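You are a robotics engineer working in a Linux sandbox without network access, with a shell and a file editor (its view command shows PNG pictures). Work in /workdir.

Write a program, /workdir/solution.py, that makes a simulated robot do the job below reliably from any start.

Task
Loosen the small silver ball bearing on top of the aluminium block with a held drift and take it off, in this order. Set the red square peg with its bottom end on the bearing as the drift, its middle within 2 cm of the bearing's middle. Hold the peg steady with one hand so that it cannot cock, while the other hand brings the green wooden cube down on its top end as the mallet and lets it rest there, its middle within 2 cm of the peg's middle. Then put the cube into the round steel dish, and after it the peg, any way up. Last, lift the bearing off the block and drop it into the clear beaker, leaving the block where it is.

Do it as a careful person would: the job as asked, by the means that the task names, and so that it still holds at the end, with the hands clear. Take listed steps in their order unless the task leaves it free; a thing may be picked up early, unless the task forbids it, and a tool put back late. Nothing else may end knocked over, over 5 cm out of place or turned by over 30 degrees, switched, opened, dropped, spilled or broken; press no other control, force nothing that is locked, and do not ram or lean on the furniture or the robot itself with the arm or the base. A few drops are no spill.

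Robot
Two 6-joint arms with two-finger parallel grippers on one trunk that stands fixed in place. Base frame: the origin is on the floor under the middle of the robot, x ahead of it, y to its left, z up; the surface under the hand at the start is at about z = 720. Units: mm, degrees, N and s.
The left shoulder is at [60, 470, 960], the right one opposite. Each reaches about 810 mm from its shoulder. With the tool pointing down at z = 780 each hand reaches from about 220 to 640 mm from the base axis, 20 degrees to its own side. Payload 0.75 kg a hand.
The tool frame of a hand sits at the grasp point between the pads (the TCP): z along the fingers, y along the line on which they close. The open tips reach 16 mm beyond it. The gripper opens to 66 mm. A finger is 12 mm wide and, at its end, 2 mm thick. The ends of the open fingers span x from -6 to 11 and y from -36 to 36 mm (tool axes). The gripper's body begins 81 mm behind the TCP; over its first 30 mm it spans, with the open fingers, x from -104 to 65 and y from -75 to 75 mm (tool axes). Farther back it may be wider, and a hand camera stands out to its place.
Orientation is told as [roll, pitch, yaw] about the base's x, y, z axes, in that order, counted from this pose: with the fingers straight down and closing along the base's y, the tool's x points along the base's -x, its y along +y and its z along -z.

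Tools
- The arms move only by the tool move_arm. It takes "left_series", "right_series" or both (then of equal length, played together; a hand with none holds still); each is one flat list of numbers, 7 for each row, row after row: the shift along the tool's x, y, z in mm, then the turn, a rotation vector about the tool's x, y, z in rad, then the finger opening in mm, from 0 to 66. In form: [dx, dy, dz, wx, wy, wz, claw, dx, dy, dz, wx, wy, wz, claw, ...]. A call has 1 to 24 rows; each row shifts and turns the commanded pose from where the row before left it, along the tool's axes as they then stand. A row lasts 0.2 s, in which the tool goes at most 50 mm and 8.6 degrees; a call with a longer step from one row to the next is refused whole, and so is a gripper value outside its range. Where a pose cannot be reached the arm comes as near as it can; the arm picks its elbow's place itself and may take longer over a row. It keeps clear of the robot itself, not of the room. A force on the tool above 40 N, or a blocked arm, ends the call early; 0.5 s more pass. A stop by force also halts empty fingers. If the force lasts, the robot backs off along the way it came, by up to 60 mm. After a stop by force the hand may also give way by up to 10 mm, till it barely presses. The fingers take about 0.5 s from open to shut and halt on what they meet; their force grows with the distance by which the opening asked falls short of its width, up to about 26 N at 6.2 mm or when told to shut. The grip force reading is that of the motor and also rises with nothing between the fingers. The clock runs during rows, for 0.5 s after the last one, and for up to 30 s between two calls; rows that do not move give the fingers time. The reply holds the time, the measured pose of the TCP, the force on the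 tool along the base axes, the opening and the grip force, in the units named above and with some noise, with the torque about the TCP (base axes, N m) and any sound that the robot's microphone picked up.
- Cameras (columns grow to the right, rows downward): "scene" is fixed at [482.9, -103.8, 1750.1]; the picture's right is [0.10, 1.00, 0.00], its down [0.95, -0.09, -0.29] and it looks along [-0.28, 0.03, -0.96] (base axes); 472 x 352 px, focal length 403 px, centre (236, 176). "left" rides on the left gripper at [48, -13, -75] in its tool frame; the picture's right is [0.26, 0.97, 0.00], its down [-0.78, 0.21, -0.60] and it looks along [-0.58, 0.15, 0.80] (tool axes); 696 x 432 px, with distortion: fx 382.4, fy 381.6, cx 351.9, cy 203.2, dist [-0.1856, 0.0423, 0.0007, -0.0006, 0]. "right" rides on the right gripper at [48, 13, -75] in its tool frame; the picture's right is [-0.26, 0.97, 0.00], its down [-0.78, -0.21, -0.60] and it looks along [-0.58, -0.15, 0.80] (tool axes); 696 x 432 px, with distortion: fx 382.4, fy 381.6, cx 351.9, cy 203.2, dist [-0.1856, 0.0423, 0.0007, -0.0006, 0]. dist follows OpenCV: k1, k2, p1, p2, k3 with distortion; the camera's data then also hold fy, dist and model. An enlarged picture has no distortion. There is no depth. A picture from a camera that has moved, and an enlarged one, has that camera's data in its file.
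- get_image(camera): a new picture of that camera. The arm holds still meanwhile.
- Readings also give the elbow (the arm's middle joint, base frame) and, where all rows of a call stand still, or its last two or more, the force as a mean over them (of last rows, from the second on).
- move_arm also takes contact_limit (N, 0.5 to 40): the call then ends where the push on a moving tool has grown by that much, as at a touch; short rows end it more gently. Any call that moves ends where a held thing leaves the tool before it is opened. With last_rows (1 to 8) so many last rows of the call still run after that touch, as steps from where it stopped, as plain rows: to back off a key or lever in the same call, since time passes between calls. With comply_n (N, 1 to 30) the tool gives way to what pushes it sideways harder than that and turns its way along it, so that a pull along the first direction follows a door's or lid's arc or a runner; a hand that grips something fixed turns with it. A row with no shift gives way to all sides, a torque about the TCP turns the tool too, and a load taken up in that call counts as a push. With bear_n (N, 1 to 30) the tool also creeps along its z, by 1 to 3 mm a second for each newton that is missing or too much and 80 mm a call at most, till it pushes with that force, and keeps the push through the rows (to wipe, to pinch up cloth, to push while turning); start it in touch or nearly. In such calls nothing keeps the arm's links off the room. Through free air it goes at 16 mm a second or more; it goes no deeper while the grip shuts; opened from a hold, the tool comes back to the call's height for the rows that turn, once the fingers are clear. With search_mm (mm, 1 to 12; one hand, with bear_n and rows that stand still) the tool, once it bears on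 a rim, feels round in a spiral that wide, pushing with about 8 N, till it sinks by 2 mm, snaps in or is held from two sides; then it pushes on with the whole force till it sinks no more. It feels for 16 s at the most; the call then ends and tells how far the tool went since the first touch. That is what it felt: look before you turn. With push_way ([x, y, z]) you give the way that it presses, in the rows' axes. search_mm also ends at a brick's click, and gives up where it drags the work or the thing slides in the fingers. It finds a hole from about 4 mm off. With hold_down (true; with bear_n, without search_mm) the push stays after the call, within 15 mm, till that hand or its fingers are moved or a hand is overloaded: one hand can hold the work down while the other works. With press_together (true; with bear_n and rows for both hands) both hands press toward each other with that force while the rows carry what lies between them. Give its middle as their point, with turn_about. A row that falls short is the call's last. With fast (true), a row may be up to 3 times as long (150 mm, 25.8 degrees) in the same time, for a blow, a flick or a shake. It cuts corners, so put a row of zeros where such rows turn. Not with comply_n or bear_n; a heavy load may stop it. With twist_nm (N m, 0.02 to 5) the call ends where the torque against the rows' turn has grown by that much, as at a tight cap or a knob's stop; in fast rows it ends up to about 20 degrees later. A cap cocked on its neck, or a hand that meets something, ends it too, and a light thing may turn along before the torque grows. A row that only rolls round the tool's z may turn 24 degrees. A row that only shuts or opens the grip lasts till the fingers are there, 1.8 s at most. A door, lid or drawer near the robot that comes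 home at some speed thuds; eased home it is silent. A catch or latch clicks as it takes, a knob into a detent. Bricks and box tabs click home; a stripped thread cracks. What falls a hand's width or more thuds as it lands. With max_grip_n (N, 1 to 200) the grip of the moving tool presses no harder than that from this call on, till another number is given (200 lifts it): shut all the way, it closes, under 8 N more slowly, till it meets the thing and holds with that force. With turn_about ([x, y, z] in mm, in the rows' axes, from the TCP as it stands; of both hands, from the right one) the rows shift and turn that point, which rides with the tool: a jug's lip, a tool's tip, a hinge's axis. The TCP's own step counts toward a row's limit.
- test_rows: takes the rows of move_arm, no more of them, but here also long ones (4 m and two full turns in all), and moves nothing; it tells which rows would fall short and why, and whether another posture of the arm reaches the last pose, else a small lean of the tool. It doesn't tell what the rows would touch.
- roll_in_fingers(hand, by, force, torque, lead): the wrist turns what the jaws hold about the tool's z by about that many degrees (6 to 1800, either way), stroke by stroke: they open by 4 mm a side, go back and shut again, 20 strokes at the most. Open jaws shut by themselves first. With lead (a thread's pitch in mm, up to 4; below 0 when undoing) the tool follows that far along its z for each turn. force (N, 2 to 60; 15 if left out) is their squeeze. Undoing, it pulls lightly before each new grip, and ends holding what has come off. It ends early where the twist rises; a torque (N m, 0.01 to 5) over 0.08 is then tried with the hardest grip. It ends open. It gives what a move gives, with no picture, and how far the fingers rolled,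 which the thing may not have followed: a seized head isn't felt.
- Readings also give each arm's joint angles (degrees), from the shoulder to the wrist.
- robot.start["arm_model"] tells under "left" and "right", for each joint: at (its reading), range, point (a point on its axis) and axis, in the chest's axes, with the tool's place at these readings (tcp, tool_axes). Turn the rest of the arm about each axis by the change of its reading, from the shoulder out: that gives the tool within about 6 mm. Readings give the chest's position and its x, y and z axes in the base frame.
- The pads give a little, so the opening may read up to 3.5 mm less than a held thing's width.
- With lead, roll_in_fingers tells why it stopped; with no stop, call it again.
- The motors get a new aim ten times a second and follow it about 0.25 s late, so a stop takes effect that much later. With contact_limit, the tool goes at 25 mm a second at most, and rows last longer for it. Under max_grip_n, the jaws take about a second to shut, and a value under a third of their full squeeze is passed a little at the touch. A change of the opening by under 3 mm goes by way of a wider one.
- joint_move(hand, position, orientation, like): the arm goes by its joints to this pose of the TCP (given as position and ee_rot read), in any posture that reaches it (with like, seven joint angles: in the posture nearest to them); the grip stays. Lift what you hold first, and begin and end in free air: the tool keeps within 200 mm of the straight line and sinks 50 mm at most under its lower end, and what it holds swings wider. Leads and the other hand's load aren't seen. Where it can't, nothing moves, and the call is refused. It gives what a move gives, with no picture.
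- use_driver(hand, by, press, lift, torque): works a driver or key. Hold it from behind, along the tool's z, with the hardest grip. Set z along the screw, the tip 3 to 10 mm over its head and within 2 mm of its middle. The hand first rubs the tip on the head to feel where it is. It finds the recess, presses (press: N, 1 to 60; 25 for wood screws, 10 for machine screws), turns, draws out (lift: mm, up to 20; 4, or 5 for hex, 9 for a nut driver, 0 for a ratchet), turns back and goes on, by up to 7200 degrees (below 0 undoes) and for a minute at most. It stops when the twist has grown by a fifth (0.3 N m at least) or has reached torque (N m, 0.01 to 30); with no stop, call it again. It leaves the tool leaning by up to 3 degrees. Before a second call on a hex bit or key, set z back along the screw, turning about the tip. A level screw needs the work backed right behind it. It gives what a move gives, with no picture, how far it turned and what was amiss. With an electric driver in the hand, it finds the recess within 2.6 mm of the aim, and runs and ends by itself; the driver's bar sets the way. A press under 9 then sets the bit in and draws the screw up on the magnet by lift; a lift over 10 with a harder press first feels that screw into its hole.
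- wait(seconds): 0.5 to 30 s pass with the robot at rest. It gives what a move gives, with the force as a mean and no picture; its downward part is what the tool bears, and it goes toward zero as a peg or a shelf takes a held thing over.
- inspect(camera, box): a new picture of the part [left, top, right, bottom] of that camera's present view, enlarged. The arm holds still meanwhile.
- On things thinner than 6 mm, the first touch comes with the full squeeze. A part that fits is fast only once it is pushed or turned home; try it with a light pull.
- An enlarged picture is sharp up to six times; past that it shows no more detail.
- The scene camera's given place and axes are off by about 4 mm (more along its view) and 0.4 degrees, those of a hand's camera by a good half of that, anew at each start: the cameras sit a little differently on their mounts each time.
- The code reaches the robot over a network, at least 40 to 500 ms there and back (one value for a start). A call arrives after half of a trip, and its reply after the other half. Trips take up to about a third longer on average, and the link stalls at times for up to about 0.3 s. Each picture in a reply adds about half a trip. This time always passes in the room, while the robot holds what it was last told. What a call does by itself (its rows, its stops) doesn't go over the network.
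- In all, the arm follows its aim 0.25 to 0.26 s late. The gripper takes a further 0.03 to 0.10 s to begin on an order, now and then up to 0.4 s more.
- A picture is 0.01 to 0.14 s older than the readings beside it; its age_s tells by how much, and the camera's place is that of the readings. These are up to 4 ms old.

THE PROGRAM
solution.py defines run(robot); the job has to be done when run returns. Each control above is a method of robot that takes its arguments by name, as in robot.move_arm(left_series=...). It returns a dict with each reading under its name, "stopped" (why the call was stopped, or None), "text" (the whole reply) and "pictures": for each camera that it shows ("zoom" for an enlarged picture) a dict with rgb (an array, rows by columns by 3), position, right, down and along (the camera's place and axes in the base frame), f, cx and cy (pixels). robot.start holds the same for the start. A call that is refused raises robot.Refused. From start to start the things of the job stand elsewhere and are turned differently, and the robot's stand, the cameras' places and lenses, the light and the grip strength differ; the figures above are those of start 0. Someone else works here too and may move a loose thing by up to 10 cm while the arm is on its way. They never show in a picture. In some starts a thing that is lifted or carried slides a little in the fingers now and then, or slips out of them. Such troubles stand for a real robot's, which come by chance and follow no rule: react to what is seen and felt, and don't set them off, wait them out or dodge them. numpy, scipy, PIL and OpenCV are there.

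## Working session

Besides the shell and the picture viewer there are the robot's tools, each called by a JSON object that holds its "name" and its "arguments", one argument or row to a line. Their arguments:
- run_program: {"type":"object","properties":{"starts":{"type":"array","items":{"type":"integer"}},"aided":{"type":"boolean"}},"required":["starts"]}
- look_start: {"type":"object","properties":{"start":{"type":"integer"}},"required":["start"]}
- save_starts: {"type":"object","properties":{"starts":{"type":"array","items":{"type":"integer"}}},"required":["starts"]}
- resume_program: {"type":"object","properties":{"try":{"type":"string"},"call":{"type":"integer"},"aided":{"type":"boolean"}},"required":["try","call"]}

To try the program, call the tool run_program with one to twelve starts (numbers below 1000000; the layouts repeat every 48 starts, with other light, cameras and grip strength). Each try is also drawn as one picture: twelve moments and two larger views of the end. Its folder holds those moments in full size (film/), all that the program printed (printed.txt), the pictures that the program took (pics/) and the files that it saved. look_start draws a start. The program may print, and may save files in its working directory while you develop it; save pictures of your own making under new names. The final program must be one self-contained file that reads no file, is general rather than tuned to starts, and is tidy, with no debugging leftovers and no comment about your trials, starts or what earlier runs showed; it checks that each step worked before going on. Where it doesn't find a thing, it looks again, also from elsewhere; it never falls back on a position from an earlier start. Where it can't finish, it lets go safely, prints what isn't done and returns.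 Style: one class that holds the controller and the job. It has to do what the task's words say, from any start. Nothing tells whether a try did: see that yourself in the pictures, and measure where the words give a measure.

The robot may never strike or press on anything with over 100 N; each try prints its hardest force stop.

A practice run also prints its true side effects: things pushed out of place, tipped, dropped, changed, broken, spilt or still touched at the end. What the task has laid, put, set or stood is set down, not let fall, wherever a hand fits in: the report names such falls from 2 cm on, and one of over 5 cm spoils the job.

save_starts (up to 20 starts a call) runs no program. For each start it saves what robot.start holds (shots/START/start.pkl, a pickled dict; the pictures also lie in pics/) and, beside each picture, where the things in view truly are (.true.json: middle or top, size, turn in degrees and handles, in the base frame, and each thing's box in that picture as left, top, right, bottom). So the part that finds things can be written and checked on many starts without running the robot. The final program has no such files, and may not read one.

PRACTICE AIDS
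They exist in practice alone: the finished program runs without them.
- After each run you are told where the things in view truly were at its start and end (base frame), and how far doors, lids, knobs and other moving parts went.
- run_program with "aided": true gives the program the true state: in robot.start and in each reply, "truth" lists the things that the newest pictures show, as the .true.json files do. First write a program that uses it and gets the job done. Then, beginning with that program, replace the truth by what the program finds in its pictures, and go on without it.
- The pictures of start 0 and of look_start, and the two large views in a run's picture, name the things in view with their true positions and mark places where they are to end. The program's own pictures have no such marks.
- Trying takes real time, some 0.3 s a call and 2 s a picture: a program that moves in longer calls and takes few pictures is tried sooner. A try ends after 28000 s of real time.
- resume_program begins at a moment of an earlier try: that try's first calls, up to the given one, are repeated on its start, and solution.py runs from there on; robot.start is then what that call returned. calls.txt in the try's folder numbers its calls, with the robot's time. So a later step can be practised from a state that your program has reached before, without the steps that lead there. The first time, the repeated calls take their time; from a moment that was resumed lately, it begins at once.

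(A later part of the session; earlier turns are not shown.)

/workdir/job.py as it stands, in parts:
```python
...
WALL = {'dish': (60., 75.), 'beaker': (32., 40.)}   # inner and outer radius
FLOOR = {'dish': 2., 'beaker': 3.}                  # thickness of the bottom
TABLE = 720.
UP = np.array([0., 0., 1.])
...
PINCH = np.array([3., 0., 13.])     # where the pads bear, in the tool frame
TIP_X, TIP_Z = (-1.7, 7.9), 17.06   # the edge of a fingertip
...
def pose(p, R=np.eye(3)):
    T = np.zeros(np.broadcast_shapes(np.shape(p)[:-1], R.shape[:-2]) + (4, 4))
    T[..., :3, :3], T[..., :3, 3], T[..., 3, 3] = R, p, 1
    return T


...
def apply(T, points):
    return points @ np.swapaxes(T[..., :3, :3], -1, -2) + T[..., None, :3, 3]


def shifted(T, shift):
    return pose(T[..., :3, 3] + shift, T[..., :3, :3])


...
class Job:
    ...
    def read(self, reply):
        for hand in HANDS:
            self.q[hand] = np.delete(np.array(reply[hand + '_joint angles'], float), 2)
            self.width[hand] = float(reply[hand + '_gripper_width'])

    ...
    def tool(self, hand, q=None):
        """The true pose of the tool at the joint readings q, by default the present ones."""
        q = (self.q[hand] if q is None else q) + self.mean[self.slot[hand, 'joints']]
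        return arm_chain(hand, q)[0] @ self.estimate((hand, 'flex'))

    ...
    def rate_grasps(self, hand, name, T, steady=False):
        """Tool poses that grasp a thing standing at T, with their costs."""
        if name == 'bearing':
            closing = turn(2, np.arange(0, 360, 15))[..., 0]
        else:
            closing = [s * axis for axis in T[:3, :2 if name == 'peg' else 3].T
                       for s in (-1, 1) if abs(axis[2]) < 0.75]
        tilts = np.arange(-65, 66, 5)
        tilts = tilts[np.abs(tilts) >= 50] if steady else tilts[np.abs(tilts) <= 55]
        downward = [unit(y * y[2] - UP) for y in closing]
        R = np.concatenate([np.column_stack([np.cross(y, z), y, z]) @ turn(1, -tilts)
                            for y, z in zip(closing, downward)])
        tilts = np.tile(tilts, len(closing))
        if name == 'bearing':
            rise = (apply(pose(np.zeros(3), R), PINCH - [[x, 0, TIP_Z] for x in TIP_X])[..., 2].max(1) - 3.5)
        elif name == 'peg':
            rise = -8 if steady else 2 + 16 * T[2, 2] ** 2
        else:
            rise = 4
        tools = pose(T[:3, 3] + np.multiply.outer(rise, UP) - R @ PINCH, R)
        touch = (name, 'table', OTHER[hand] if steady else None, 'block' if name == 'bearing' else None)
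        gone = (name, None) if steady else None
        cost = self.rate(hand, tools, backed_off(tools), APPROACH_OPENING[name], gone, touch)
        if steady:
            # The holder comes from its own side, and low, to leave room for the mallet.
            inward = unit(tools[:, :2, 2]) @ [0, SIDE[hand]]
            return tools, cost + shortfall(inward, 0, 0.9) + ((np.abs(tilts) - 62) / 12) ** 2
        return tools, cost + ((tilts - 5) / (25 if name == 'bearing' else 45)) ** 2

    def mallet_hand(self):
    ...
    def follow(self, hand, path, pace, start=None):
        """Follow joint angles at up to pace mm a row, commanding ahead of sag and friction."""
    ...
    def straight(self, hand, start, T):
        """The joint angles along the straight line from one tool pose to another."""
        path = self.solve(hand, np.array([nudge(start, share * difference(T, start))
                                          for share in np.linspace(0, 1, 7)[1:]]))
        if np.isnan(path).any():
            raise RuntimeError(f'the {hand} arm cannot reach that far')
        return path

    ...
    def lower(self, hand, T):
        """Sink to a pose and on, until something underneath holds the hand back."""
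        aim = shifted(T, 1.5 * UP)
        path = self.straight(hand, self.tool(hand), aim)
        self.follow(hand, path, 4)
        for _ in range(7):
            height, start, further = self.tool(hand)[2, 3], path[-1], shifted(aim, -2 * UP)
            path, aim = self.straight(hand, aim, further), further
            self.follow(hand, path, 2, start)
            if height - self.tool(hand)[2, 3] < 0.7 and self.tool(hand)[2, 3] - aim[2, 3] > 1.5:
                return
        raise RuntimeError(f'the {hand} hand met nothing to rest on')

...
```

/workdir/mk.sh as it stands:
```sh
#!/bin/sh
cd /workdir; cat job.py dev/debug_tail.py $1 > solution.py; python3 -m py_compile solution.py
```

View /workdir/dev/m.png

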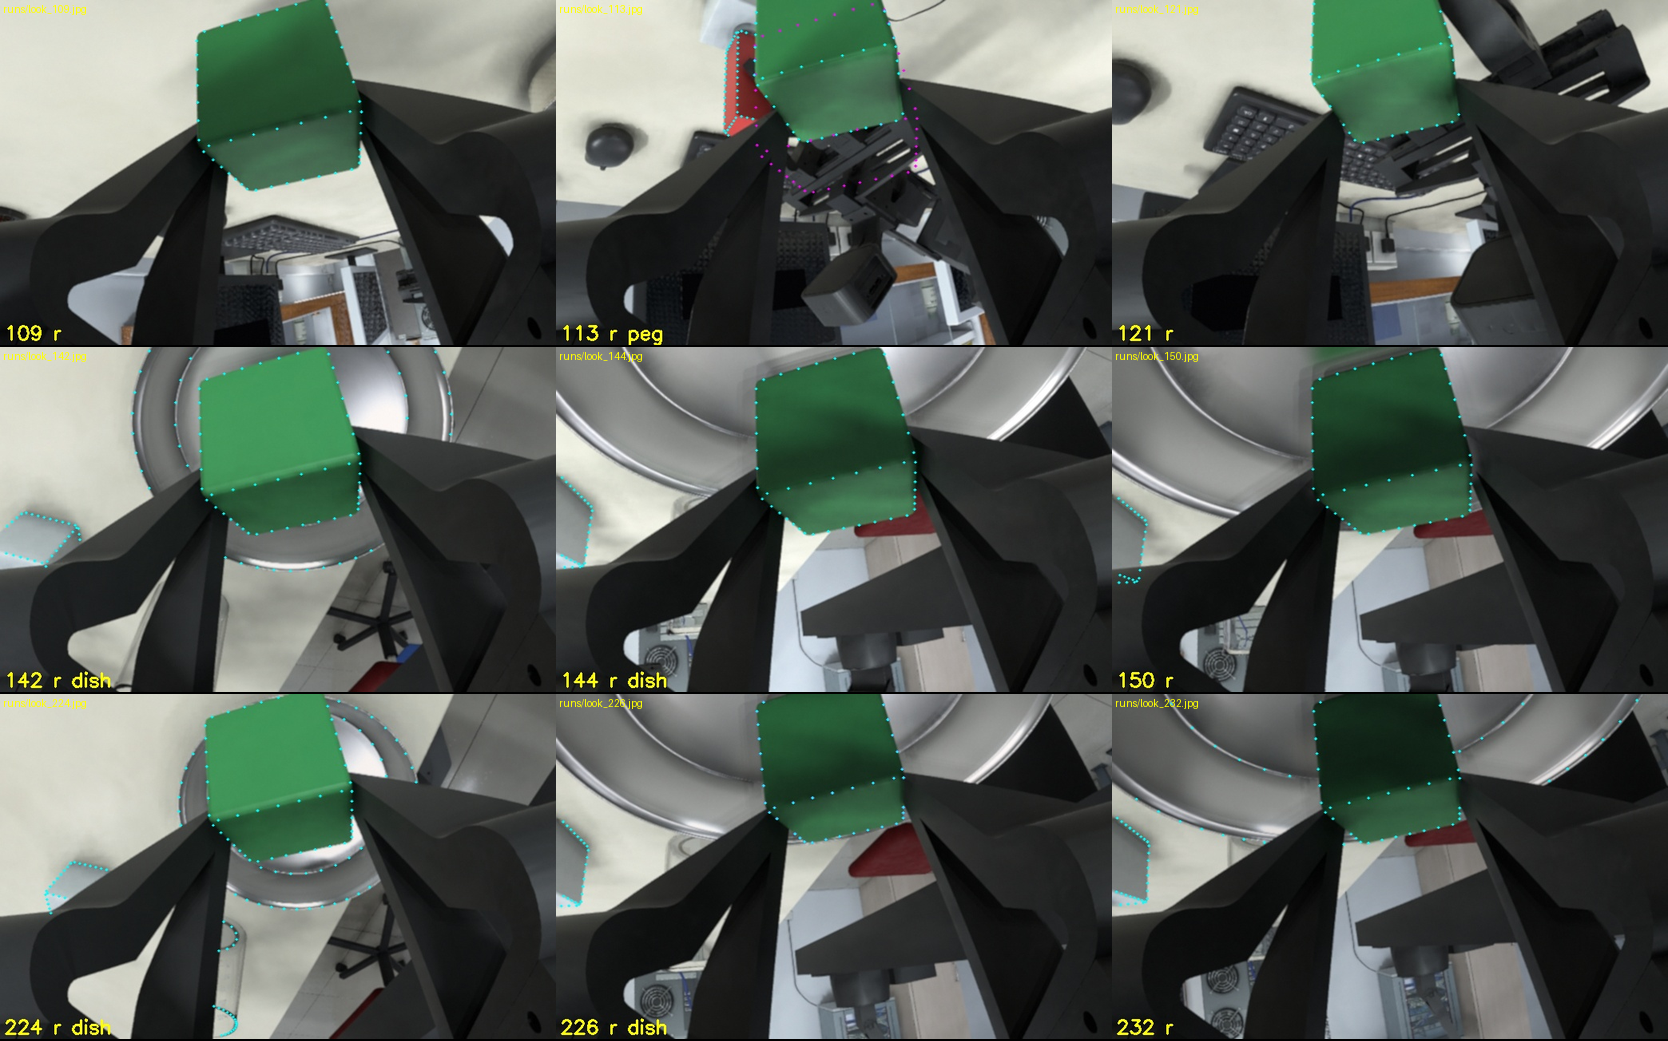

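```bash
cd /workdir; cp job.py dev/job_v1.py; python3 - <<'E'
s=open('job.py').read()
def rep(a,b):
    global s
    assert s.count(a)==1,(s.count(a),a)
    s=s.replace(a,b)
rep("FLOOR = {'dish': 2., 'beaker': 3.}                  # thickness of the bottom","FLOOR = {'dish': 14., 'beaker': 4.}                 # height of the floor inside")
rep("""        tilts = np.tile(tilts, len(closing))
        if name == 'bearing':
            rise = (apply(pose(np.zeros(3), R), PINCH - [[x, 0, TIP_Z] for x in TIP_X])[..., 2].max(1) - 3.5)
        elif name == 'peg':
            rise = -8 if steady else 2 + 16 * T[2, 2] ** 2
        else:
            rise = 4
        tools = pose(T[:3, 3] + np.multiply.outer(rise, UP) - R @ PINCH, R)
""","""        tilts = np.tile(tilts, len(closing))
        if name == 'bearing':
            rise = apply(pose(np.zeros(3), R), PINCH - [[x, 0, TIP_Z] for x in TIP_X])[..., 2].max(1) - 3.5
        elif steady:
            rise = np.full(len(R), -8)
        else:
            # How far above the middle the pads bear; a deep grasp is the safer one.
            rises = (-6, 3) if name == 'cube' else (3, 18) if abs(T[2, 2]) > 0.7 else (0,)
            rise, R, tilts = np.repeat(rises, len(R)), np.tile(R, (len(rises), 1, 1)), np.tile(tilts, len(rises))
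        tools = pose(T[:3, 3] + np.outer(rise, UP) - R @ PINCH, R)
""")
rep("""        return tools, cost + ((tilts - 5) / (25 if name == 'bearing' else 45)) ** 2
""","""        return tools, cost + ((tilts - 5) / (25 if name == 'bearing' else 45)) ** 2 + (rise - rise.min()) / 10
""")
rep("""        aim = shifted(T, 1.5 * UP)
        path = self.straight(hand, self.tool(hand), aim)
        self.follow(hand, path, 4)
        for _ in range(7):
            height, start, further = self.tool(hand)[2, 3], path[-1], shifted(aim, -2 * UP)
            path, aim = self.straight(hand, aim, further), further
            self.follow(hand, path, 2, start)
            if height - self.tool(hand)[2, 3] < 0.7 and self.tool(hand)[2, 3] - aim[2, 3] > 1.5:
                return
""","""        aim, start = self.tool(hand), None
        for above in (4, 1, -1, -3, -5, -7, -9, -11, -13):
            height, step = self.tool(hand)[2, 3], aim[2, 3] - T[2, 3] - above
            path = self.straight(hand, aim, shifted(T, above * UP))
            self.follow(hand, path, 3, start)
            aim, start = shifted(T, above * UP), path[-1]
            if height - self.tool(hand)[2, 3] < 0.35 * step and self.tool(hand)[2, 3] - aim[2, 3] > 1.5 + max(above, 0) / 2:
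                return
""")
open('job.py','w').write(s)
E
export OMP_NUM_THREADS=1 OPENBLAS_NUM_THREADS=1; (python3 dev/tplan.py "range(0,24)" > dev/p0.txt 2>&1 &) ; python3 dev/tplan.py "range(24,48)" > dev/p1.txt 2>&1; sleep 20; cat dev/p0.txt dev/p1.txt
```

```text
0 pe:l35/45/0.0 >bea:l35/66/0.5 pe:l65/30/0.8 cu:r20/36/0.0 >peg:r20/16/0.0 cu:r20/14/0.0 >dis:r20/13/0.0 pe:r5/41/0.0 >dis:r5/15/0.0 be:r5/64/0.0 >bea:r-0/6/0.0 d12 7.1m 46 24s [52. 28.] 
1 pe:l30/44/0.1 >bea:l30/38/0.0 pe:l60/30/0.3 cu:r25/38/0.0 >peg:r25/11/0.0 cu:r25/13/0.0 >dis:r25/13/0.0 pe:r25/40/0.0 >dis:r25/15/0.0 be:l20/26/0.2 >bea:l-0/6/0.0 d12 7.6m 48 22s [51. 39.] 
2 pe:l30/44/0.0 >bea:l30/96/0.0 pe:l60/30/0.2 cu:r20/47/0.0 >peg:r20/11/0.0 cu:r20/13/0.0 >dis:r20/13/0.0 pe:r5/41/0.0 >dis:r5/15/0.0 be:r5/77/0.0 >bea:r0/6/0.2 d12 7.3m 47 24s [51. 39.] 
3 pe:r5/24/0.0 >bea:r5/111/0.0 pe:l60/30/0.7 cu:r20/35/0.0 >peg:r20/11/0.0 cu:r20/13/0.0 >dis:r20/13/0.0 pe:r5/41/0.0 >dis:r5/15/0.0 be:r5/77/0.0 >bea:r-0/6/0.0 d12 7.1m 47 22s [58. 29.] 
4 pe:l25/44/0.5 >bea:l25/108/0.4 pe:l60/30/0.2 cu:r20/42/0.0 >peg:r20/11/0.0 cu:r20/13/0.0 >dis:r20/13/0.0 pe:r5/41/0.0 >dis:r5/15/0.0 be:l25/68/0.1 >bea:l-0/6/0.0 d12 7.2m 47 21s [44. 26.] 
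5 pe:r10/22/0.0 >bea:r10/68/0.0 pe:l60/30/0.2 cu:r20/49/0.0 >peg:r20/11/0.0 cu:r20/13/0.0 >dis:r20/13/0.0 pe:r5/41/0.0 >dis:r5/15/0.0 be:l25/54/0.1 >bea:l0/6/0.0 d12 7.3m 47 22s [56. 36.] 
6 pe:l20/35/0.0 >bea:l20/108/0.0 pe:l60/30/0.1 cu:r20/49/0.0 >peg:r20/11/0.0 cu:r20/13/0.0 >dis:r20/13/0.0 pe:r15/40/0.0 >dis:r15/15/0.0 be:l15/74/0.0 >bea:l-0/6/0.0 d12 7.0m 47 20s [52. 36.] 
7 pe:l25/44/0.0 >bea:l25/51/0.0 pe:l60/30/0.1 cu:r-20/34/0.7 >peg:r-20/11/0.2 cu:r-20/14/0.2 >dis:r-20/15/0.0 pe:r5/41/0.0 >dis:r5/15/0.0 be:l15/74/0.1 >bea:l-0/6/0.0 d12 7.6m 47 25s [54. 34.] 
8 pe:l20/20/0.0 >bea:l20/102/0.0 pe:l60/30/0.4 cu:r20/46/0.0 >peg:r20/11/0.0 cu:r20/13/0.0 >dis:r20/13/0.0 pe:r5/41/0.0 >dis:r5/15/0.0 be:l15/74/0.1 >bea:l0/6/0.0 d12 7.2m 47 23s [53. 35.] 
9 pe:l30/42/0.0 >bea:l30/55/0.0 pe:l55/22/0.1 cu:r25/48/0.0 >peg:r25/8/0.0 cu:r25/12/0.0 >dis:r25/15/0.0 pe:r5/41/0.0 >dis:r5/15/0.0 be:l25/31/0.1 >bea:l0/6/0.0 d12 7.4m 47 24s [58. 33.] 
10 pe:l40/40/0.2 >bea:l40/83/0.1 pe:l60/30/0.3 cu:r20/40/0.0 >peg:r20/11/0.0 cu:r20/13/0.0 >dis:r20/13/0.0 pe:r15/40/0.0 >dis:r15/15/0.0 be:l30/64/0.4 >bea:l-0/6/0.0 d12 7.6m 47 22s [55. 31.] 
11 pe:l30/4/0.2 >bea:l30/108/1.0 pe:l60/30/0.3 cu:r20/46/0.1 >peg:r20/11/0.0 cu:r20/13/0.0 >dis:r20/13/0.0 pe:r15/40/0.0 >dis:r15/15/0.0 be:l30/65/0.4 >bea:l0/6/0.0 d12 7.5m 48 20s [44. 29.] 
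12 pe:l35/45/0.0 >bea:l35/57/0.1 pe:l60/21/0.2 cu:r20/49/0.0 >peg:r20/11/0.0 cu:r20/13/0.0 >dis:r20/13/0.0 pe:r5/41/0.0 >dis:r5/15/0.0 be:r10/63/0.0 >bea:r10/6/0.0 d12 7.3m 47 25s [57. 36.] 
13 pe:l25/22/0.0 >bea:l25/103/0.0 pe:l60/30/0.3 cu:r30/42/0.0 >peg:r30/12/0.0 cu:r30/9/0.0 >dis:r30/14/0.0 pe:r30/40/0.0 >dis:r30/15/0.0 be:l20/72/0.2 >bea:l-0/6/0.0 d12 7.5m 47 22s [51. 36.] 
14 pe:l30/43/0.0 >bea:l30/85/0.0 pe:l60/30/0.3 cu:r25/48/0.0 >peg:r25/11/0.0 cu:r25/13/0.0 >dis:r25/13/0.0 pe:r25/40/0.0 >dis:r25/15/0.0 be:l20/68/0.2 >bea:l-0/6/0.0 d12 7.4m 47 21s [51. 34.] 
15 pe:r5/45/0.1 >bea:r5/61/0.0 pe:l60/30/0.2 cu:r30/29/0.0 >peg:r30/12/0.0 cu:r30/9/0.0 >dis:r30/14/0.0 pe:r5/41/0.0 >dis:r5/15/0.0 be:l25/68/0.1 >bea:l-0/6/0.0 d12 7.2m 47 22s [55. 36.] 
16 pe:l20/44/0.0 >bea:l20/113/0.0 pe:l60/30/0.1 cu:r20/21/0.0 >peg:r20/11/0.0 cu:r20/13/0.0 >dis:r20/13/0.0 pe:r15/40/0.0 >dis:r15/15/0.0 be:l15/74/0.0 >bea:l-0/6/0.0 d12 6.9m 47 19s [52. 38.] 
17 pe:r20/42/0.0 >bea:r20/112/0.0 pe:l60/30/0.3 cu:r20/44/0.0 >peg:r20/11/0.0 cu:r20/13/0.0 >dis:r20/13/0.0 pe:r15/40/0.0 >dis:r15/15/0.0 be:l30/65/0.4 >bea:l-0/6/0.0 d12 7.3m 47 19s [52. 33.] 
18 pe:l30/44/0.2 >bea:l30/82/1.0 pe:l60/30/0.3 cu:r20/43/0.1 >peg:r20/11/0.0 cu:r20/13/0.0 >dis:r20/13/0.0 pe:r15/40/0.0 >dis:r15/15/0.0 be:l30/65/0.4 >bea:l-0/6/0.0 d12 7.6m 48 20s [47. 29.] 
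19 pe:r30/37/0.3 >bea:r30/44/0.0 pe:l60/30/0.3 cu:r20/49/0.0 >peg:r20/11/0.0 cu:r20/13/0.0 >dis:r20/13/0.0 pe:r5/41/0.0 >dis:r5/15/0.0 be:r5/59/0.0 >bea:r0/6/0.0 d12 6.9m 47 22s [58. 36.] 
20 pe:l30/44/0.1 >bea:l30/81/0.0 pe:l60/30/0.3 cu:r25/26/0.0 >peg:r25/11/0.0 cu:r25/13/0.0 >dis:r25/13/0.0 pe:r25/40/0.0 >dis:r25/15/0.0 be:l20/72/0.2 >bea:l-0/6/0.0 d12 7.5m 47 22s [51. 39.] 
21 pe:l45/19/1.3 >bea:l45/82/0.1 pe:l60/30/0.3 cu:r20/44/0.2 >peg:r20/11/0.0 cu:r20/13/0.0 >dis:r20/13/0.0 pe:r15/40/0.0 >dis:r15/15/0.0 be:l30/65/0.4 >bea:l0/6/0.0 d12 7.5m 48 21s [52. 32.] 
24 pe:l30/44/0.0 >bea:l30/72/0.0 pe:l60/30/0.2 cu:r20/44/0.0 >peg:r20/11/0.0 cu:r20/13/0.0 >dis:r20/13/0.0 pe:r5/41/0.0 >dis:r5/15/0.0 be:l25/65/0.1 >bea:l-0/6/0.0 d12 7.2m 47 22s [58. 35.] 
25 pe:r10/44/0.0 >bea:r10/59/0.0 pe:l60/30/0.2 cu:r20/45/0.0 >peg:r20/11/0.0 cu:r20/13/0.0 >dis:r20/13/0.0 pe:r5/41/0.0 >dis:r5/15/0.0 be:l25/50/0.1 >bea:l-0/6/0.0 d12 7.2m 47 23s [57. 37.] 
26 pe:l40/46/0.0 >bea:l40/56/0.1 pe:l60/22/0.2 cu:r35/33/0.0 >peg:r35/9/0.0 cu:r35/12/0.0 >dis:r35/15/0.0 pe:r15/40/0.0 >dis:r15/15/0.0 be:l30/31/0.4 >bea:l0/6/0.0 d12 7.7m 47 18s [48. 33.] 
27 pe:l35/45/1.0 >bea:l35/70/0.9 pe:l60/20/0.4 cu:r20/49/0.0 >peg:r20/11/0.0 cu:r20/13/0.0 >dis:r20/13/0.0 pe:r5/41/0.0 >dis:r5/15/0.0 be:r10/76/0.0 >bea:r10/6/0.0 d12 7.9m 47 21s [45. 21.] 
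28 pe:l30/44/0.0 >bea:l30/104/0.0 pe:l60/30/0.2 cu:r20/49/0.0 >peg:r20/11/0.0 cu:r20/13/0.0 >dis:r20/13/0.0 pe:r5/41/0.0 >dis:r5/15/0.0 be:l25/68/0.1 >bea:l-0/6/0.0 d12 7.1m 47 22s [51. 36.] 
29 pe:l30/44/0.1 >bea:l30/70/0.0 pe:l60/30/0.2 cu:r20/44/0.0 >peg:r20/11/0.0 cu:r20/13/0.0 >dis:r20/13/0.0 pe:r5/41/0.0 >dis:r5/15/0.0 be:r5/64/0.0 >bea:r0/6/0.0 d12 7.3m 47 23s [51. 35.] 
30 pe:l40/46/0.0 >bea:l40/92/0.1 pe:l60/30/0.3 cu:r20/44/0.0 >peg:r20/11/0.0 cu:r20/13/0.0 >dis:r20/13/0.0 pe:r15/40/0.0 >dis:r15/15/0.0 be:r15/74/0.0 >bea:r10/6/0.0 d12 7.7m 48 23s [56. 32.] 
31 pe:l30/44/0.1 >bea:l30/93/0.0 pe:l60/30/0.2 cu:r20/44/0.0 >peg:r20/11/0.0 cu:r20/13/0.0 >dis:r20/13/0.0 pe:r5/41/0.0 >dis:r5/15/0.0 be:r10/76/0.0 >bea:r10/6/0.0 d12 7.6m 47 24s [59. 33.] 
32 pe:l30/44/0.0 >bea:l30/67/0.0 pe:l60/30/0.3 cu:r25/11/0.2 >peg:r25/11/0.0 cu:r25/13/0.0 >dis:r25/13/0.0 pe:r25/40/0.0 >dis:r25/15/0.0 be:l20/54/0.2 >bea:l0/6/0.0 d12 7.5m 47 22s [51. 31.] 
33 pe:l30/41/0.2 >bea:l30/58/0.0 pe:l-55/21/0.1 cu:r15/49/0.1 2.6m 17 5s [55. 30.] the right hand cannot bring the cube to the peg
34 pe:l30/44/0.1 >bea:l30/38/0.0 pe:l60/24/0.3 cu:r20/49/0.0 >peg:r20/11/0.2 cu:r20/13/0.2 3.4m 24 7s [39. 34.] the right arm has no free way
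35 pe:r30/37/0.2 >bea:r30/52/0.0 pe:l60/30/0.7 2.3m 12 4s [59. 29.] no hand can get at the cube
36 pe:l30/44/0.0 >bea:l30/79/0.0 pe:l60/30/0.2 cu:r20/12/0.0 >peg:r20/11/0.0 cu:r20/13/0.0 >dis:r20/13/0.0 pe:r5/41/0.0 >dis:r5/15/0.0 be:r10/76/0.0 >bea:r10/6/0.0 d12 7.5m 47 24s [59. 35.] 
37 pe:l30/36/0.0 >bea:l30/79/0.0 pe:l60/23/0.3 cu:r25/40/0.1 >peg:r25/11/0.0 cu:r25/13/0.0 >dis:r25/13/0.0 pe:r25/40/0.0 >dis:r25/15/0.0 be:l20/68/0.2 >bea:l-0/6/0.0 d12 7.4m 48 19s [51. 32.] 
38 pe:l35/45/0.0 >bea:l35/44/0.1 pe:l60/26/0.2 cu:r20/31/0.0 >peg:r20/11/0.0 cu:r20/13/0.0 >dis:r20/13/0.0 pe:r10/41/0.0 >dis:r10/15/0.0 be:r5/38/0.0 >bea:r-0/6/0.0 d12 7.1m 47 24s [57. 36.] 
39 pe:r-25/15/0.0 >bea:r-25/112/0.0 pe:l60/30/0.3 cu:r25/40/0.0 >peg:r25/11/0.0 cu:r25/13/0.0 >dis:r25/13/0.0 pe:r25/40/0.0 >dis:r25/15/0.0 be:l20/72/0.2 >bea:l-0/6/0.0 d12 7.7m 48 20s [51. 36.] 
40 pe:l30/44/0.0 >bea:l30/68/0.0 pe:l60/30/0.1 cu:r25/44/0.0 >peg:r25/11/0.0 cu:r25/13/0.0 >dis:r25/13/0.0 pe:r30/40/0.0 >dis:r30/15/0.0 be:l20/34/0.2 >bea:l0/6/0.0 d12 7.2m 47 22s [50. 39.] 
41 pe:r25/18/0.1 >bea:r25/111/0.0 pe:l60/30/0.7 cu:r20/49/0.3 >peg:r20/11/0.0 cu:r20/13/0.0 >dis:r20/13/0.0 pe:r5/41/0.0 >dis:r5/15/0.0 be:l40/61/1.5 >bea:l0/6/0.0 d12 7.6m 48 18s [51. 25.] 
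42 pe:l30/44/0.1 >bea:l30/50/0.0 pe:l60/30/0.2 cu:r20/49/0.0 >peg:r20/11/0.0 cu:r20/13/0.0 >dis:r20/13/0.0 pe:r5/41/0.0 >dis:r5/15/0.0 be:l25/36/0.1 >bea:l-0/6/0.0 d12 7.3m 47 21s [51. 37.] 
43 pe:l30/38/0.0 >bea:l30/107/0.0 pe:l60/30/0.3 cu:r25/48/0.0 >peg:r25/11/0.0 cu:r25/13/0.0 >dis:r25/13/0.0 pe:r25/40/0.0 >dis:r25/15/0.0 be:l20/72/0.2 >bea:l0/6/0.0 d12 7.4m 48 18s [51. 39.] 
44 pe:l30/44/0.0 >bea:l30/47/0.0 pe:l50/17/0.1 cu:r30/35/0.0 >peg:r30/3/0.0 cu:r30/7/0.0 >dis:r30/14/0.0 pe:r25/40/0.0 >dis:r25/15/0.0 be:l20/30/0.3 >bea:l0/6/0.0 d12 7.4m 47 17s [50. 41.] 
45 pe:r15/42/0.0 >bea:r15/72/0.0 pe:l60/30/0.2 cu:r20/44/0.1 >peg:r20/11/0.0 cu:r20/13/0.0 >dis:r20/13/0.0 pe:r5/41/0.0 >dis:r5/15/0.0 be:l25/68/0.1 >bea:l0/6/0.0 d12 7.2m 47 20s [60. 31.] 
46 pe:l30/44/0.0 >bea:l30/77/0.0 pe:l60/30/0.2 cu:r20/34/0.0 >peg:r20/11/0.0 cu:r20/13/0.0 >dis:r20/13/0.0 pe:r5/41/0.0 >dis:r5/15/0.0 be:l25/66/0.1 >bea:l-0/6/0.0 d12 7.2m 47 19s [51. 37.] 
47 pe:r15/15/0.2 >bea:r15/96/0.0 pe:l60/30/0.2 cu:r20/39/0.0 >peg:r20/11/0.0 cu:r20/13/0.0 >dis:r20/13/0.0 pe:r5/41/0.0 >dis:r5/15/0.0 be:l25/68/0.1 >bea:l-0/6/0.0 d12 7.3m 47 23s [53. 37.] 
```

```bash
cd /workdir; ./mk.sh
```

```text
(no output)
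```

{"name": "run_program", "arguments": {
  "starts": [97,98,99,100],
  "aided": true
}}

```text
start 97: the program ran to its end; ended at 703 s after 382 calls; force stops 0; side effects: none; picture: runs/013_start97/film.png
truly, at the start (base frame, mm): square peg middle [529.0, 158.0, 757.0], turned -50.0 degrees; ball bearing middle [470.0, 0.0, 769.0], turned -90.0 degrees; wooden cube middle [573.0, -292.0, 740.0], turned 77.0 degrees; steel parts dish middle [308.0, -146.0, 741.0], turned -101.0 degrees; lab beaker middle [349.0, 30.0, 767.0], turned -145.0 degrees; aluminium block middle [470.0, 0.0, 743.0], turned -90.0 degrees
truly, at the end (base frame, mm): square peg middle [519.0, 87.0, 732.0], turned 166.0 degrees; ball bearing middle [472.0, -5.0, 769.0], turned -91.0 degrees; wooden cube middle [573.0, -292.0, 740.0], turned 77.0 degrees; steel parts dish middle [308.0, -146.0, 741.0], turned -101.0 degrees; lab beaker middle [349.0, 30.0, 767.0], turned -145.0 degrees; log book middle [508.0, 860.0, 1060.0], turned -88.0 degrees; video lead middle [666.0, 508.0, 755.0]
.78/5 |  pe[ 0 -7  0] be[ 0 -3  1] cu[ -2 -14   0] 
[333 610s] GRASP right cube [ 570.6 -308.6  746.6] tilt 25 q [ 12.  51.  81.  34.  42. -91.]
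[336 617s] glance cube 0.64/2, peg 0.83/3, dish! 0.46/4, dish 0.74/2, beak 0.79/1
[337 617s] look r cube | fing 0.94/0, bloc! 0.71/46, cube! 0.86/64, cube! 0.86/59 |  pe[ 0 -6  0] be[ 0 -3  1] cu[ -2 -14   0] 
[340 622s] glance cube 0.78/2, peg 0.82/4, dish! 0.43/3, dish 0.78/2, beak 0.79/1
[341 622s] look r cube | fing 0.94/0, peg! 0.17/1, bloc! 0.38/8, cube! 0.29/11, cube! 0.72/59 |  pe[-1 -6  1] be[ 0 -3  1] cu[ -2 -14   0] 
Setback: the right camera does not see the cube in its place.
[354 644s] look l  | fing 0.77/0, cube 0.72/2, peg 0.78/4, dish 0.50/1, bloc 0.77/1, beak! 0.45/1 |  pe[ 0 -6  1] be[ 0 -3  1] cu[ -2 -14  -1] 
[355 644s] look r  | fing 0.91/0, cube 0.75/1, peg 0.80/7, dish 0.61/1, bloc 0.62/6, beak! 0.50/1 |  pe[ 0 -6  1] be[ 0 -3  1] cu[ -2 -14   0] 
[355 644s] GRASP left peg [474.4  -5.8 811.7] tilt 60 q [  34.   59.   62.   70.   59. -109.]
[359 656s] glance cube 0.79/2, dish! 0.46/3, dish 0.78/1, beak 0.79/1
[360 656s] look l peg | fing 0.85/0, cube 0.80/1, bloc 0.70/1, beak 0.66/1, peg 0.85/2 |  pe[ 0 -7  1] be[ 0 -3  1] cu[ -2 -14   0] 
[363 664s] look l peg | fing 0.80/2, cube 0.79/1, dish! 0.41/7, beak 0.57/0, peg 0.87/1 |  pe[ 0 -7  1] be[ 0 -3  1] cu[ -2 -14   0] 
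[366 670s]   reach 3 [ 0.2  0.9 -1.2]
[367 670s] look l peg | fing 0.83/2, cube 0.77/2, dish 0.51/2, peg 0.86/1 |  pe[ 0 -7  1] be[-1 -3  1] cu[ -2 -14   0] 
[368 674s]   width 23.0 force 30.8
[369 674s] look l peg | cube 0.78/1, dish! 0.48/1, bear 0.68/1, peg 0.78/3 |  pe[ 1 -6  0] be[-1 -4  1] cu[ -2 -14  -1] 
[369 674s] GRASP right cube [ 570.  -308.9  746.5] tilt 25 q [ 12.  51.  81.  34.  42. -91.]
[372 681s] glance cube 0.65/2, peg 0.86/2, dish! 0.46/4, dish 0.74/1, beak 0.79/1
[373 681s] look r cube | fing 0.94/0, bloc! 0.72/48, cube! 0.86/61, cube! 0.86/54 |  pe[ 1 -7  0] be[-1 -4  1] cu[ -2 -14  -1] 
[376 685s] glance cube 0.79/2, peg 0.85/2, dish! 0.45/4, dish 0.75/1, beak 0.79/1
[377 685s] look r cube | fing 0.95/0, peg! 0.14/9, bloc! 0.32/1, cube! 0.86/50, cube! 0.83/43 |  pe[ 1 -7  0] be[-1 -4  1] cu[ -2 -14  -1] 
Setback: the right camera does not see the cube in its place.
Not done: striking the held peg on the bearing with the cube; putting the cube into the dish; putting the peg into the dish; putting the bearing into the beaker
cpu 131 offsets [ 0.3 -0.1 -0.2  1.1 -1.4 -0.5] [-2.9 -3.   0.7 -0.5  2.3  1.3]

start 98: the program ran to its end; ended at 1848 s after 934 calls; force stops 0; side effects: none; picture: runs/013_start98/film.png
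truly, at the start (base frame, mm): square peg middle [363.0, 132.0, 757.0], turned 96.0 degrees; ball bearing middle [420.0, -50.0, 769.0], turned -90.0 degrees; wooden cube middle [484.0, -209.0, 740.0], turned -62.0 degrees; steel parts dish middle [276.0, -253.0, 741.0], turned -17.0 degrees; lab beaker middle [246.0, 59.0, 767.0], turned -18.0 degrees; aluminium block middle [420.0, -50.0, 743.0], turned -90.0 degrees
truly, at the end (base frame, mm): square peg middle [352.0, -4.0, 757.0], turned 105.0 degrees; ball bearing middle [421.0, -54.0, 769.0], turned -90.0 degrees; wooden cube middle [280.0, -253.0, 754.0], turned -150.0 degrees; steel parts dish middle [276.0, -253.0, 741.0], turned -17.0 degrees; lab beaker middle [246.0, 59.0, 767.0], turned -18.0 degrees; log book middle [458.0, 810.0, 1060.0], turned -88.0 degrees; video lead middle [616.0, 458.0, 755.0]; computer tower middle [460.0, 812.0, 888.0], turned -90.0 degrees
 5 0] be[10  5  0] cu[11  4 -1] grip [ 4.6 -0.1 15.3][-170.2]
[871 1711s]   lower 4 [-0.2  0.7  0.3  0.1 -0.2 -0.1] [0.2, 1.4, 8.3]
[872 1711s] look r  | peg 0.69/0 |  pe[9 5 1] be[10  5  0] cu[11  4 -1] grip [ 4.5 -0.1 15.3][-170.1]
[874 1714s] look r peg | fing 0.92/1, peg 0.76/1 |  pe[9 5 0] be[10  5  0] cu[11  4 -1] 
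[879 1728s] GRASP right peg [360.3   1.1 773.8] tilt 10 q [59. 49. 69. -8. 59. 53.]
[883 1745s] look r peg | fing 0.95/0, bloc 0.65/0, bear 0.80/0, peg 0.82/0 |  pe[9 5 0] be[10  5  0] cu[11  4 -1] 
[886 1749s] look r peg | fing 0.94/0, bloc 0.61/1, bear 0.79/0, peg 0.82/2 |  pe[9 5 0] be[10  5  0] cu[11  4 -1] 
[888 1753s] look r peg | fing 0.93/0, bear 0.50/0, peg 0.78/1 |  pe[9 5 0] be[10  5  0] cu[11  4 -1] 
[889 1756s]   width 23.0 force 32.4
[891 1759s] look r  | peg 0.77/1, bloc 0.62/1 |  pe[8 5 1]t1 be[10  5  0] cu[11  4 -1] grip [ 6.  -0.2 15.4][-169.9]
[891 1759s] PUT right peg table
[893 1761s] look r table | peg 0.76/0, bloc 0.62/1 |  pe[9 4 0] be[10  5  0] cu[11  4 -1] grip [ 5.9 -0.2 15.4][-169.9]
[899 1771s]   lower 4 [ 0.3  0.   0.6 -0.  -0.1 -0.1] [-2.9, -2.6, 8.3]
[900 1771s] look r  | peg 0.74/0 |  pe[9 5 1] be[10  5  0] cu[11  4 -1] grip [ 5.9 -0.3 15.4][-169.9]
[902 1774s] look r peg | fing 0.93/0, peg 0.74/0 |  pe[9 4 0] be[10  5  0] cu[11  4 -1] 
[907 1788s] GRASP right peg [360.2  -0.8 773.8] tilt 10 q [59. 49. 69. -8. 58. 53.]
[911 1805s] look r peg | fing 0.95/0, bloc 0.67/0, bear 0.81/0, peg 0.82/0 |  pe[9 4 0] be[10  5  0] cu[11  4 -1] 
[914 1810s] look r peg | fing 0.94/0, bloc 0.68/1, bear 0.80/0, peg 0.81/3 |  pe[9 5 0] be[10  5  0] cu[11  4 -1] 
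[916 1813s] look r peg | fing 0.94/0, bear 0.64/4, peg 0.61/9 |  pe[9 4 0] be[10  5  0] cu[11  4 -1] 
[917 1817s]   width 23.0 force 32.0
[919 1820s] look r  | peg 0.77/0, bloc 0.60/2 |  pe[9 5 0] be[10  5  0] cu[11  4 -1] grip [ 5.8 -0.2 15.5][-169.8]
[919 1820s] PUT right peg table
[921 1822s] look r table | peg 0.78/0, bloc 0.66/2 |  pe[9 5 0]t1 be[10  5  0] cu[11  4 -1] grip [ 5.9 -0.2 15.4][-169.8]
[926 1831s]   lower 4 [ 0.5  0.2  0.4  0.2 -0.1 -0.2] [-2.0, -4.6, 10.3]
[927 1831s] look r  | peg 0.74/0 |  pe[9 5 1] be[10  5  0] cu[11  4 -1] grip [ 5.8 -0.2 15.4][-169.9]
[929 1834s] look r peg | fing 0.92/2, peg 0.84/1 |  pe[9 5 1] be[10  5  0] cu[11  4 -1] 
Setback: the peg could not be brought to the dish.
Not done: putting the peg into the dish; putting the bearing into the beaker
cpu 372 offsets [-1.1 -0.1 -0.3  0.3  0.1 -4.5] [ 0.9  0.3 -1.  -0.9 -2.7 -1.9]

start 99: the program ran to its end; ended at 1940 s after 915 calls; force stops 0; side effects: none; picture: runs/013_start99/film.png
truly, at the start (base frame, mm): square peg middle [394.0, -60.0, 757.0], turned -44.0 degrees; ball bearing middle [470.0, -100.0, 769.0], turned -90.0 degrees; wooden cube middle [500.0, -338.0, 740.0], turned -133.0 degrees; steel parts dish middle [353.0, -372.0, 741.0], turned 140.0 degrees; lab beaker middle [288.0, -47.0, 767.0], turned -69.0 degrees; aluminium block middle [470.0, -100.0, 743.0], turned -90.0 degrees
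truly, at the end (base frame, mm): square peg middle [413.0, -2.0, 732.0], turned -165.0 degrees; ball bearing middle [470.0, -101.0, 769.0], turned -90.0 degrees; wooden cube middle [351.0, -372.0, 754.0], turned -165.0 degrees; steel parts dish middle [353.0, -372.0, 741.0], turned 140.0 degrees; lab beaker middle [288.0, -47.0, 767.0], turned -69.0 degrees; log book middle [508.0, 760.0, 1060.0], turned -88.0 degrees; computer tower middle [510.0, 762.0, 888.0], turned -90.0 degrees; video lead middle [666.0, 408.0, 755.0]
 |  pe[ 8 -1  0]t90 be[7 1 1] cu[ 7 -1 -1] 
[860 1820s] look l peg | fing 0.93/0, bloc 0.70/3, bear 0.77/1, peg 0.89/2 |  pe[ 8 -1  0]t90 be[7 1 1] cu[ 7 -1 -1] 
[863 1828s]   reach 3 [-2.   1.9 -1.2]
[864 1828s] look l peg | fing 0.94/0, bloc 0.75/1, bear 0.68/23, peg 0.83/3 |  pe[ 8 -1  0]t90 be[7 1 1] cu[ 7 -1 -1] 
[867 1832s] look l peg | fing 0.94/0, bloc 0.73/1, bear 0.69/14, peg 0.83/2 |  pe[ 8 -1 -1]t90 be[7 1 2] cu[ 7 -1 -1] 
[868 1837s]   width 22.8 force 32.6
[870 1840s] look l  | peg 0.88/0, bear 0.80/4 |  pe[ 8 -1  0]t90 be[7 1 2] cu[ 7 -1 -1] grip [ 0.5  0.1 10.5][110.]
[870 1840s] PUT left peg table
[872 1844s] look l table | peg 0.72/1, bloc 0.68/2, bear 0.74/1 |  pe[ 8 -1  1]t90 be[7 1 2] cu[ 7 -1 -1] grip [ 0.   0.1 10.5][110.8]
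[875 1850s]   reach 3 [-0.8 -0.4  0.4]
[878 1856s]   lower 3 [ 2.2 -2.3  2.  -0.4 -0.5 -0.1] [-9.1, 10.7, 4.3]
[879 1856s] look l  | peg 0.72/0, bloc 0.65/1, bear! 0.41/5 |  pe[ 8 -1  1]t89 be[7 1 2] cu[ 7 -1 -1] grip [-0.2  0.1 10.7][110.9]
[881 1860s] look l peg | fing 0.93/1, bloc 0.76/0, bear! 0.38/3, peg 0.76/1 |  pe[ 8 -1  0]t90 be[7 1 2] cu[ 7 -1 -1] 
[886 1874s] GRASP left peg [422.9  -2.3 745.3] tilt 20 q [ 49.  54.  69.  14.  42. -32.]
[890 1887s] glance cube 0.74/2, peg 0.82/4, dish! 0.48/3, dish 0.75/1, bloc 0.76/1, beak 0.70/2
[891 1887s] look l peg | fing 0.95/0, bloc 0.75/0, bear 0.79/1, peg 0.89/4 |  pe[8 0 0]t90 be[7 1 2] cu[ 7 -1 -1] 
[894 1893s] look l peg | fing 0.93/0, bloc 0.69/2, bear 0.80/1, peg 0.88/2 |  pe[8 0 0]t90 be[7 1 2] cu[ 7 -1 -1] 
[897 1899s] look l peg | fing 0.95/0, bloc 0.73/1, bear 0.53/4, peg 0.84/1 |  pe[8 0 0]t90 be[7 1 2] cu[ 7 -1 -1] 
[898 1904s]   width 23.1 force 33.0
[900 1906s] look l  | peg 0.81/1, bloc 0.75/0, bear 0.80/0 |  pe[ 8 -1  0]t91 be[7 1 2] cu[ 7 -1 -1] grip [ 2.5  0.2 14.8][109.]
[900 1906s] PUT left peg table
[902 1910s] look l table | peg 0.80/0, bloc 0.70/2, bear 0.76/1 |  pe[9 0 0]t91 be[7 1 2] cu[ 7 -1 -1] grip [ 2.4  0.2 14.7][108.8]
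[907 1920s]   lower 4 [ 1.3 -2.8  0.9 -0.4 -0.4 -0.3] [-7.8, 8.1, 5.6]
[908 1920s] look l  | peg 0.81/0, bloc 0.64/8, bear 0.52/7 |  pe[ 9  0 -1]t91 be[7 1 2] cu[ 7 -1 -1] grip [ 2.4  0.2 14.7][108.8]
[910 1925s] look l peg | fing 0.94/0, bloc 0.70/5, bear 0.53/4, peg 0.83/2 |  pe[8 1 0]t90 be[7 1 2] cu[ 7 -1 -1] 
Setback: the peg could not be brought to the dish.
Not done: putting the peg into the dish; putting the bearing into the beaker
cpu 337 offsets [ 0.4  0.1 -0.8 -1.4 -0.9 -1.9] [-1.4  0.5 -1.2  2.2  0.4 -0.4]

start 100: the program ran to its end; ended at 309 s after 190 calls; force stops 0; side effects: none; picture: runs/013_start100/film.png
truly, at the start (base frame, mm): square peg middle [466.0, 81.0, 757.0], turned -43.0 degrees; ball bearing middle [420.0, -50.0, 769.0], turned -90.0 degrees; wooden cube middle [474.0, -332.0, 740.0], turned -23.0 degrees; steel parts dish middle [296.0, -232.0, 741.0], turned -105.0 degrees; lab beaker middle [283.0, 204.0, 767.0], turned -114.0 degrees; aluminium block middle [420.0, -50.0, 743.0], turned -90.0 degrees; keyboard middle [700.0, 190.0, 733.0], turned -87.0 degrees; video lead middle [616.0, 457.0, 755.0]
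truly, at the end (base frame, mm): square peg middle [486.0, -66.0, 732.0], turned -6.0 degrees; ball bearing middle [420.0, -51.0, 769.0], turned -90.0 degrees; wooden cube middle [296.0, 3.0, 740.0], turned -14.0 degrees; steel parts dish middle [296.0, -232.0, 741.0], turned -105.0 degrees; lab beaker middle [283.0, 204.0, 767.0], turned -114.0 degrees; log book middle [458.0, 810.0, 1060.0], turned -88.0 degrees; computer tower middle [460.0, 812.0, 888.0], turned -90.0 degrees; video lead middle [616.0, 457.0, 755.0]
2]t6 grip [ 2.4 -0.1  7.4][-170.4]
Setback: no hand can get at the peg.
[134 233s] look l  | fing 0.68/0, peg 0.80/2, dish 0.63/1, bloc 0.65/1, beak 0.63/1 |  pe[ 4 -3  0]t90 be[ 4 -2  0] cu[ 0 -6  2]t6 
[135 233s] look r  | cube 0.82/0, dish! 0.45/0 |  pe[ 4 -3  0]t90 be[ 4 -2  0] cu[ 0 -6  2]t6 grip [ 2.4 -0.2  7.4][-170.4]
Setback: no hand can get at the peg.
[142 240s] look l  | fing 0.68/0, peg 0.80/1, dish 0.62/1, bloc 0.63/0, beak 0.61/1 |  pe[ 4 -3  0]t90 be[ 4 -2  0] cu[ 0 -6  2]t6 
[143 240s] look r  | cube 0.81/0, dish! 0.49/0 |  pe[ 4 -3  0]t90 be[ 4 -2  0] cu[ 0 -6  2]t6 grip [ 2.3 -0.2  7.4][-170.3]
Setback: no hand can get at the peg.
[150 247s] look l  | fing 0.67/0, peg 0.80/1, dish 0.59/1, bloc 0.64/1, beak 0.62/1 |  pe[ 4 -4  0]t90 be[ 4 -2  0] cu[ 0 -6  2]t6 
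[151 247s] look r  | cube 0.81/0, dish! 0.48/1 |  pe[ 4 -4  0]t90 be[ 4 -2  0] cu[ 0 -6  2]t6 grip [ 2.3 -0.2  7.4][-170.3]
Setback: no hand can get at the peg.
[158 254s] look l  | fing 0.67/0, peg 0.79/2, dish 0.61/1, bloc 0.66/1, beak 0.62/1 |  pe[ 4 -4  0]t90 be[ 4 -2  0] cu[ 0 -6  2]t6 
[159 254s] look r  | cube 0.82/0, dish! 0.46/0 |  pe[ 4 -4  0]t90 be[ 4 -2  0] cu[ 0 -6  2]t6 grip [ 2.3 -0.2  7.4][-170.3]
Setback: no hand can get at the peg.
[166 260s] look l  | fing 0.67/0, peg 0.80/1, dish 0.62/1, bloc 0.61/1, beak 0.63/1 |  pe[ 4 -4  0]t90 be[ 4 -2  0] cu[ 0 -6  2]t6 
[167 260s] look r  | cube 0.81/0, dish! 0.46/0 |  pe[ 4 -4  0]t90 be[ 4 -2  0] cu[ 0 -6  2]t6 grip [ 2.3 -0.2  7.4][-170.3]
Setback: no hand can get at the peg.
[174 267s] look l  | fing 0.67/0, peg 0.81/2, dish 0.60/1, bloc 0.62/1, beak 0.63/1 |  pe[ 4 -4  0]t90 be[ 4 -2  0] cu[ 0 -6  2]t6 
[175 267s] look r  | cube 0.81/0, dish! 0.43/0 |  pe[ 4 -4  0]t90 be[ 4 -2  0] cu[ 0 -6  2]t6 grip [ 2.3 -0.2  7.4][-170.3]
Setback: no hand can get at the peg.
[175 267s] PUT right cube table
[178 283s] look r table | cube 0.84/0, bloc 0.60/8 |  pe[ 4 -4  0]t90 be[ 4 -2  0] cu[5 0 0]t1 grip [ 2.4 -0.2  7.5][-170.2]
[183 292s]   lower 4 [ 0.6  2.8 -0.7  0.6 -0.5  0.1] [0.3, -1.5, 7.0]
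[184 292s] look r  | cube 0.85/0 |  pe[ 4 -4  0]t90 be[ 4 -2  0] cu[ 5  0 -1]t1 grip [ 2.4 -0.2  7.5][-170.2]
[186 296s] look r cube | fing 0.93/2, cube 0.86/1 |  pe[ 4 -4  0]t90 be[ 4 -2  0] cu[4 0 0] 
Not done: striking the held peg on the bearing with the cube; putting the cube into the dish; putting the peg into the dish; putting the bearing into the beaker
cpu 60 offsets [-0.1 -0.2 -0.1  0.6 -1.3 -2.4] [-0.8  0.2 -0.6 -0.7  1.4  2.8]
```

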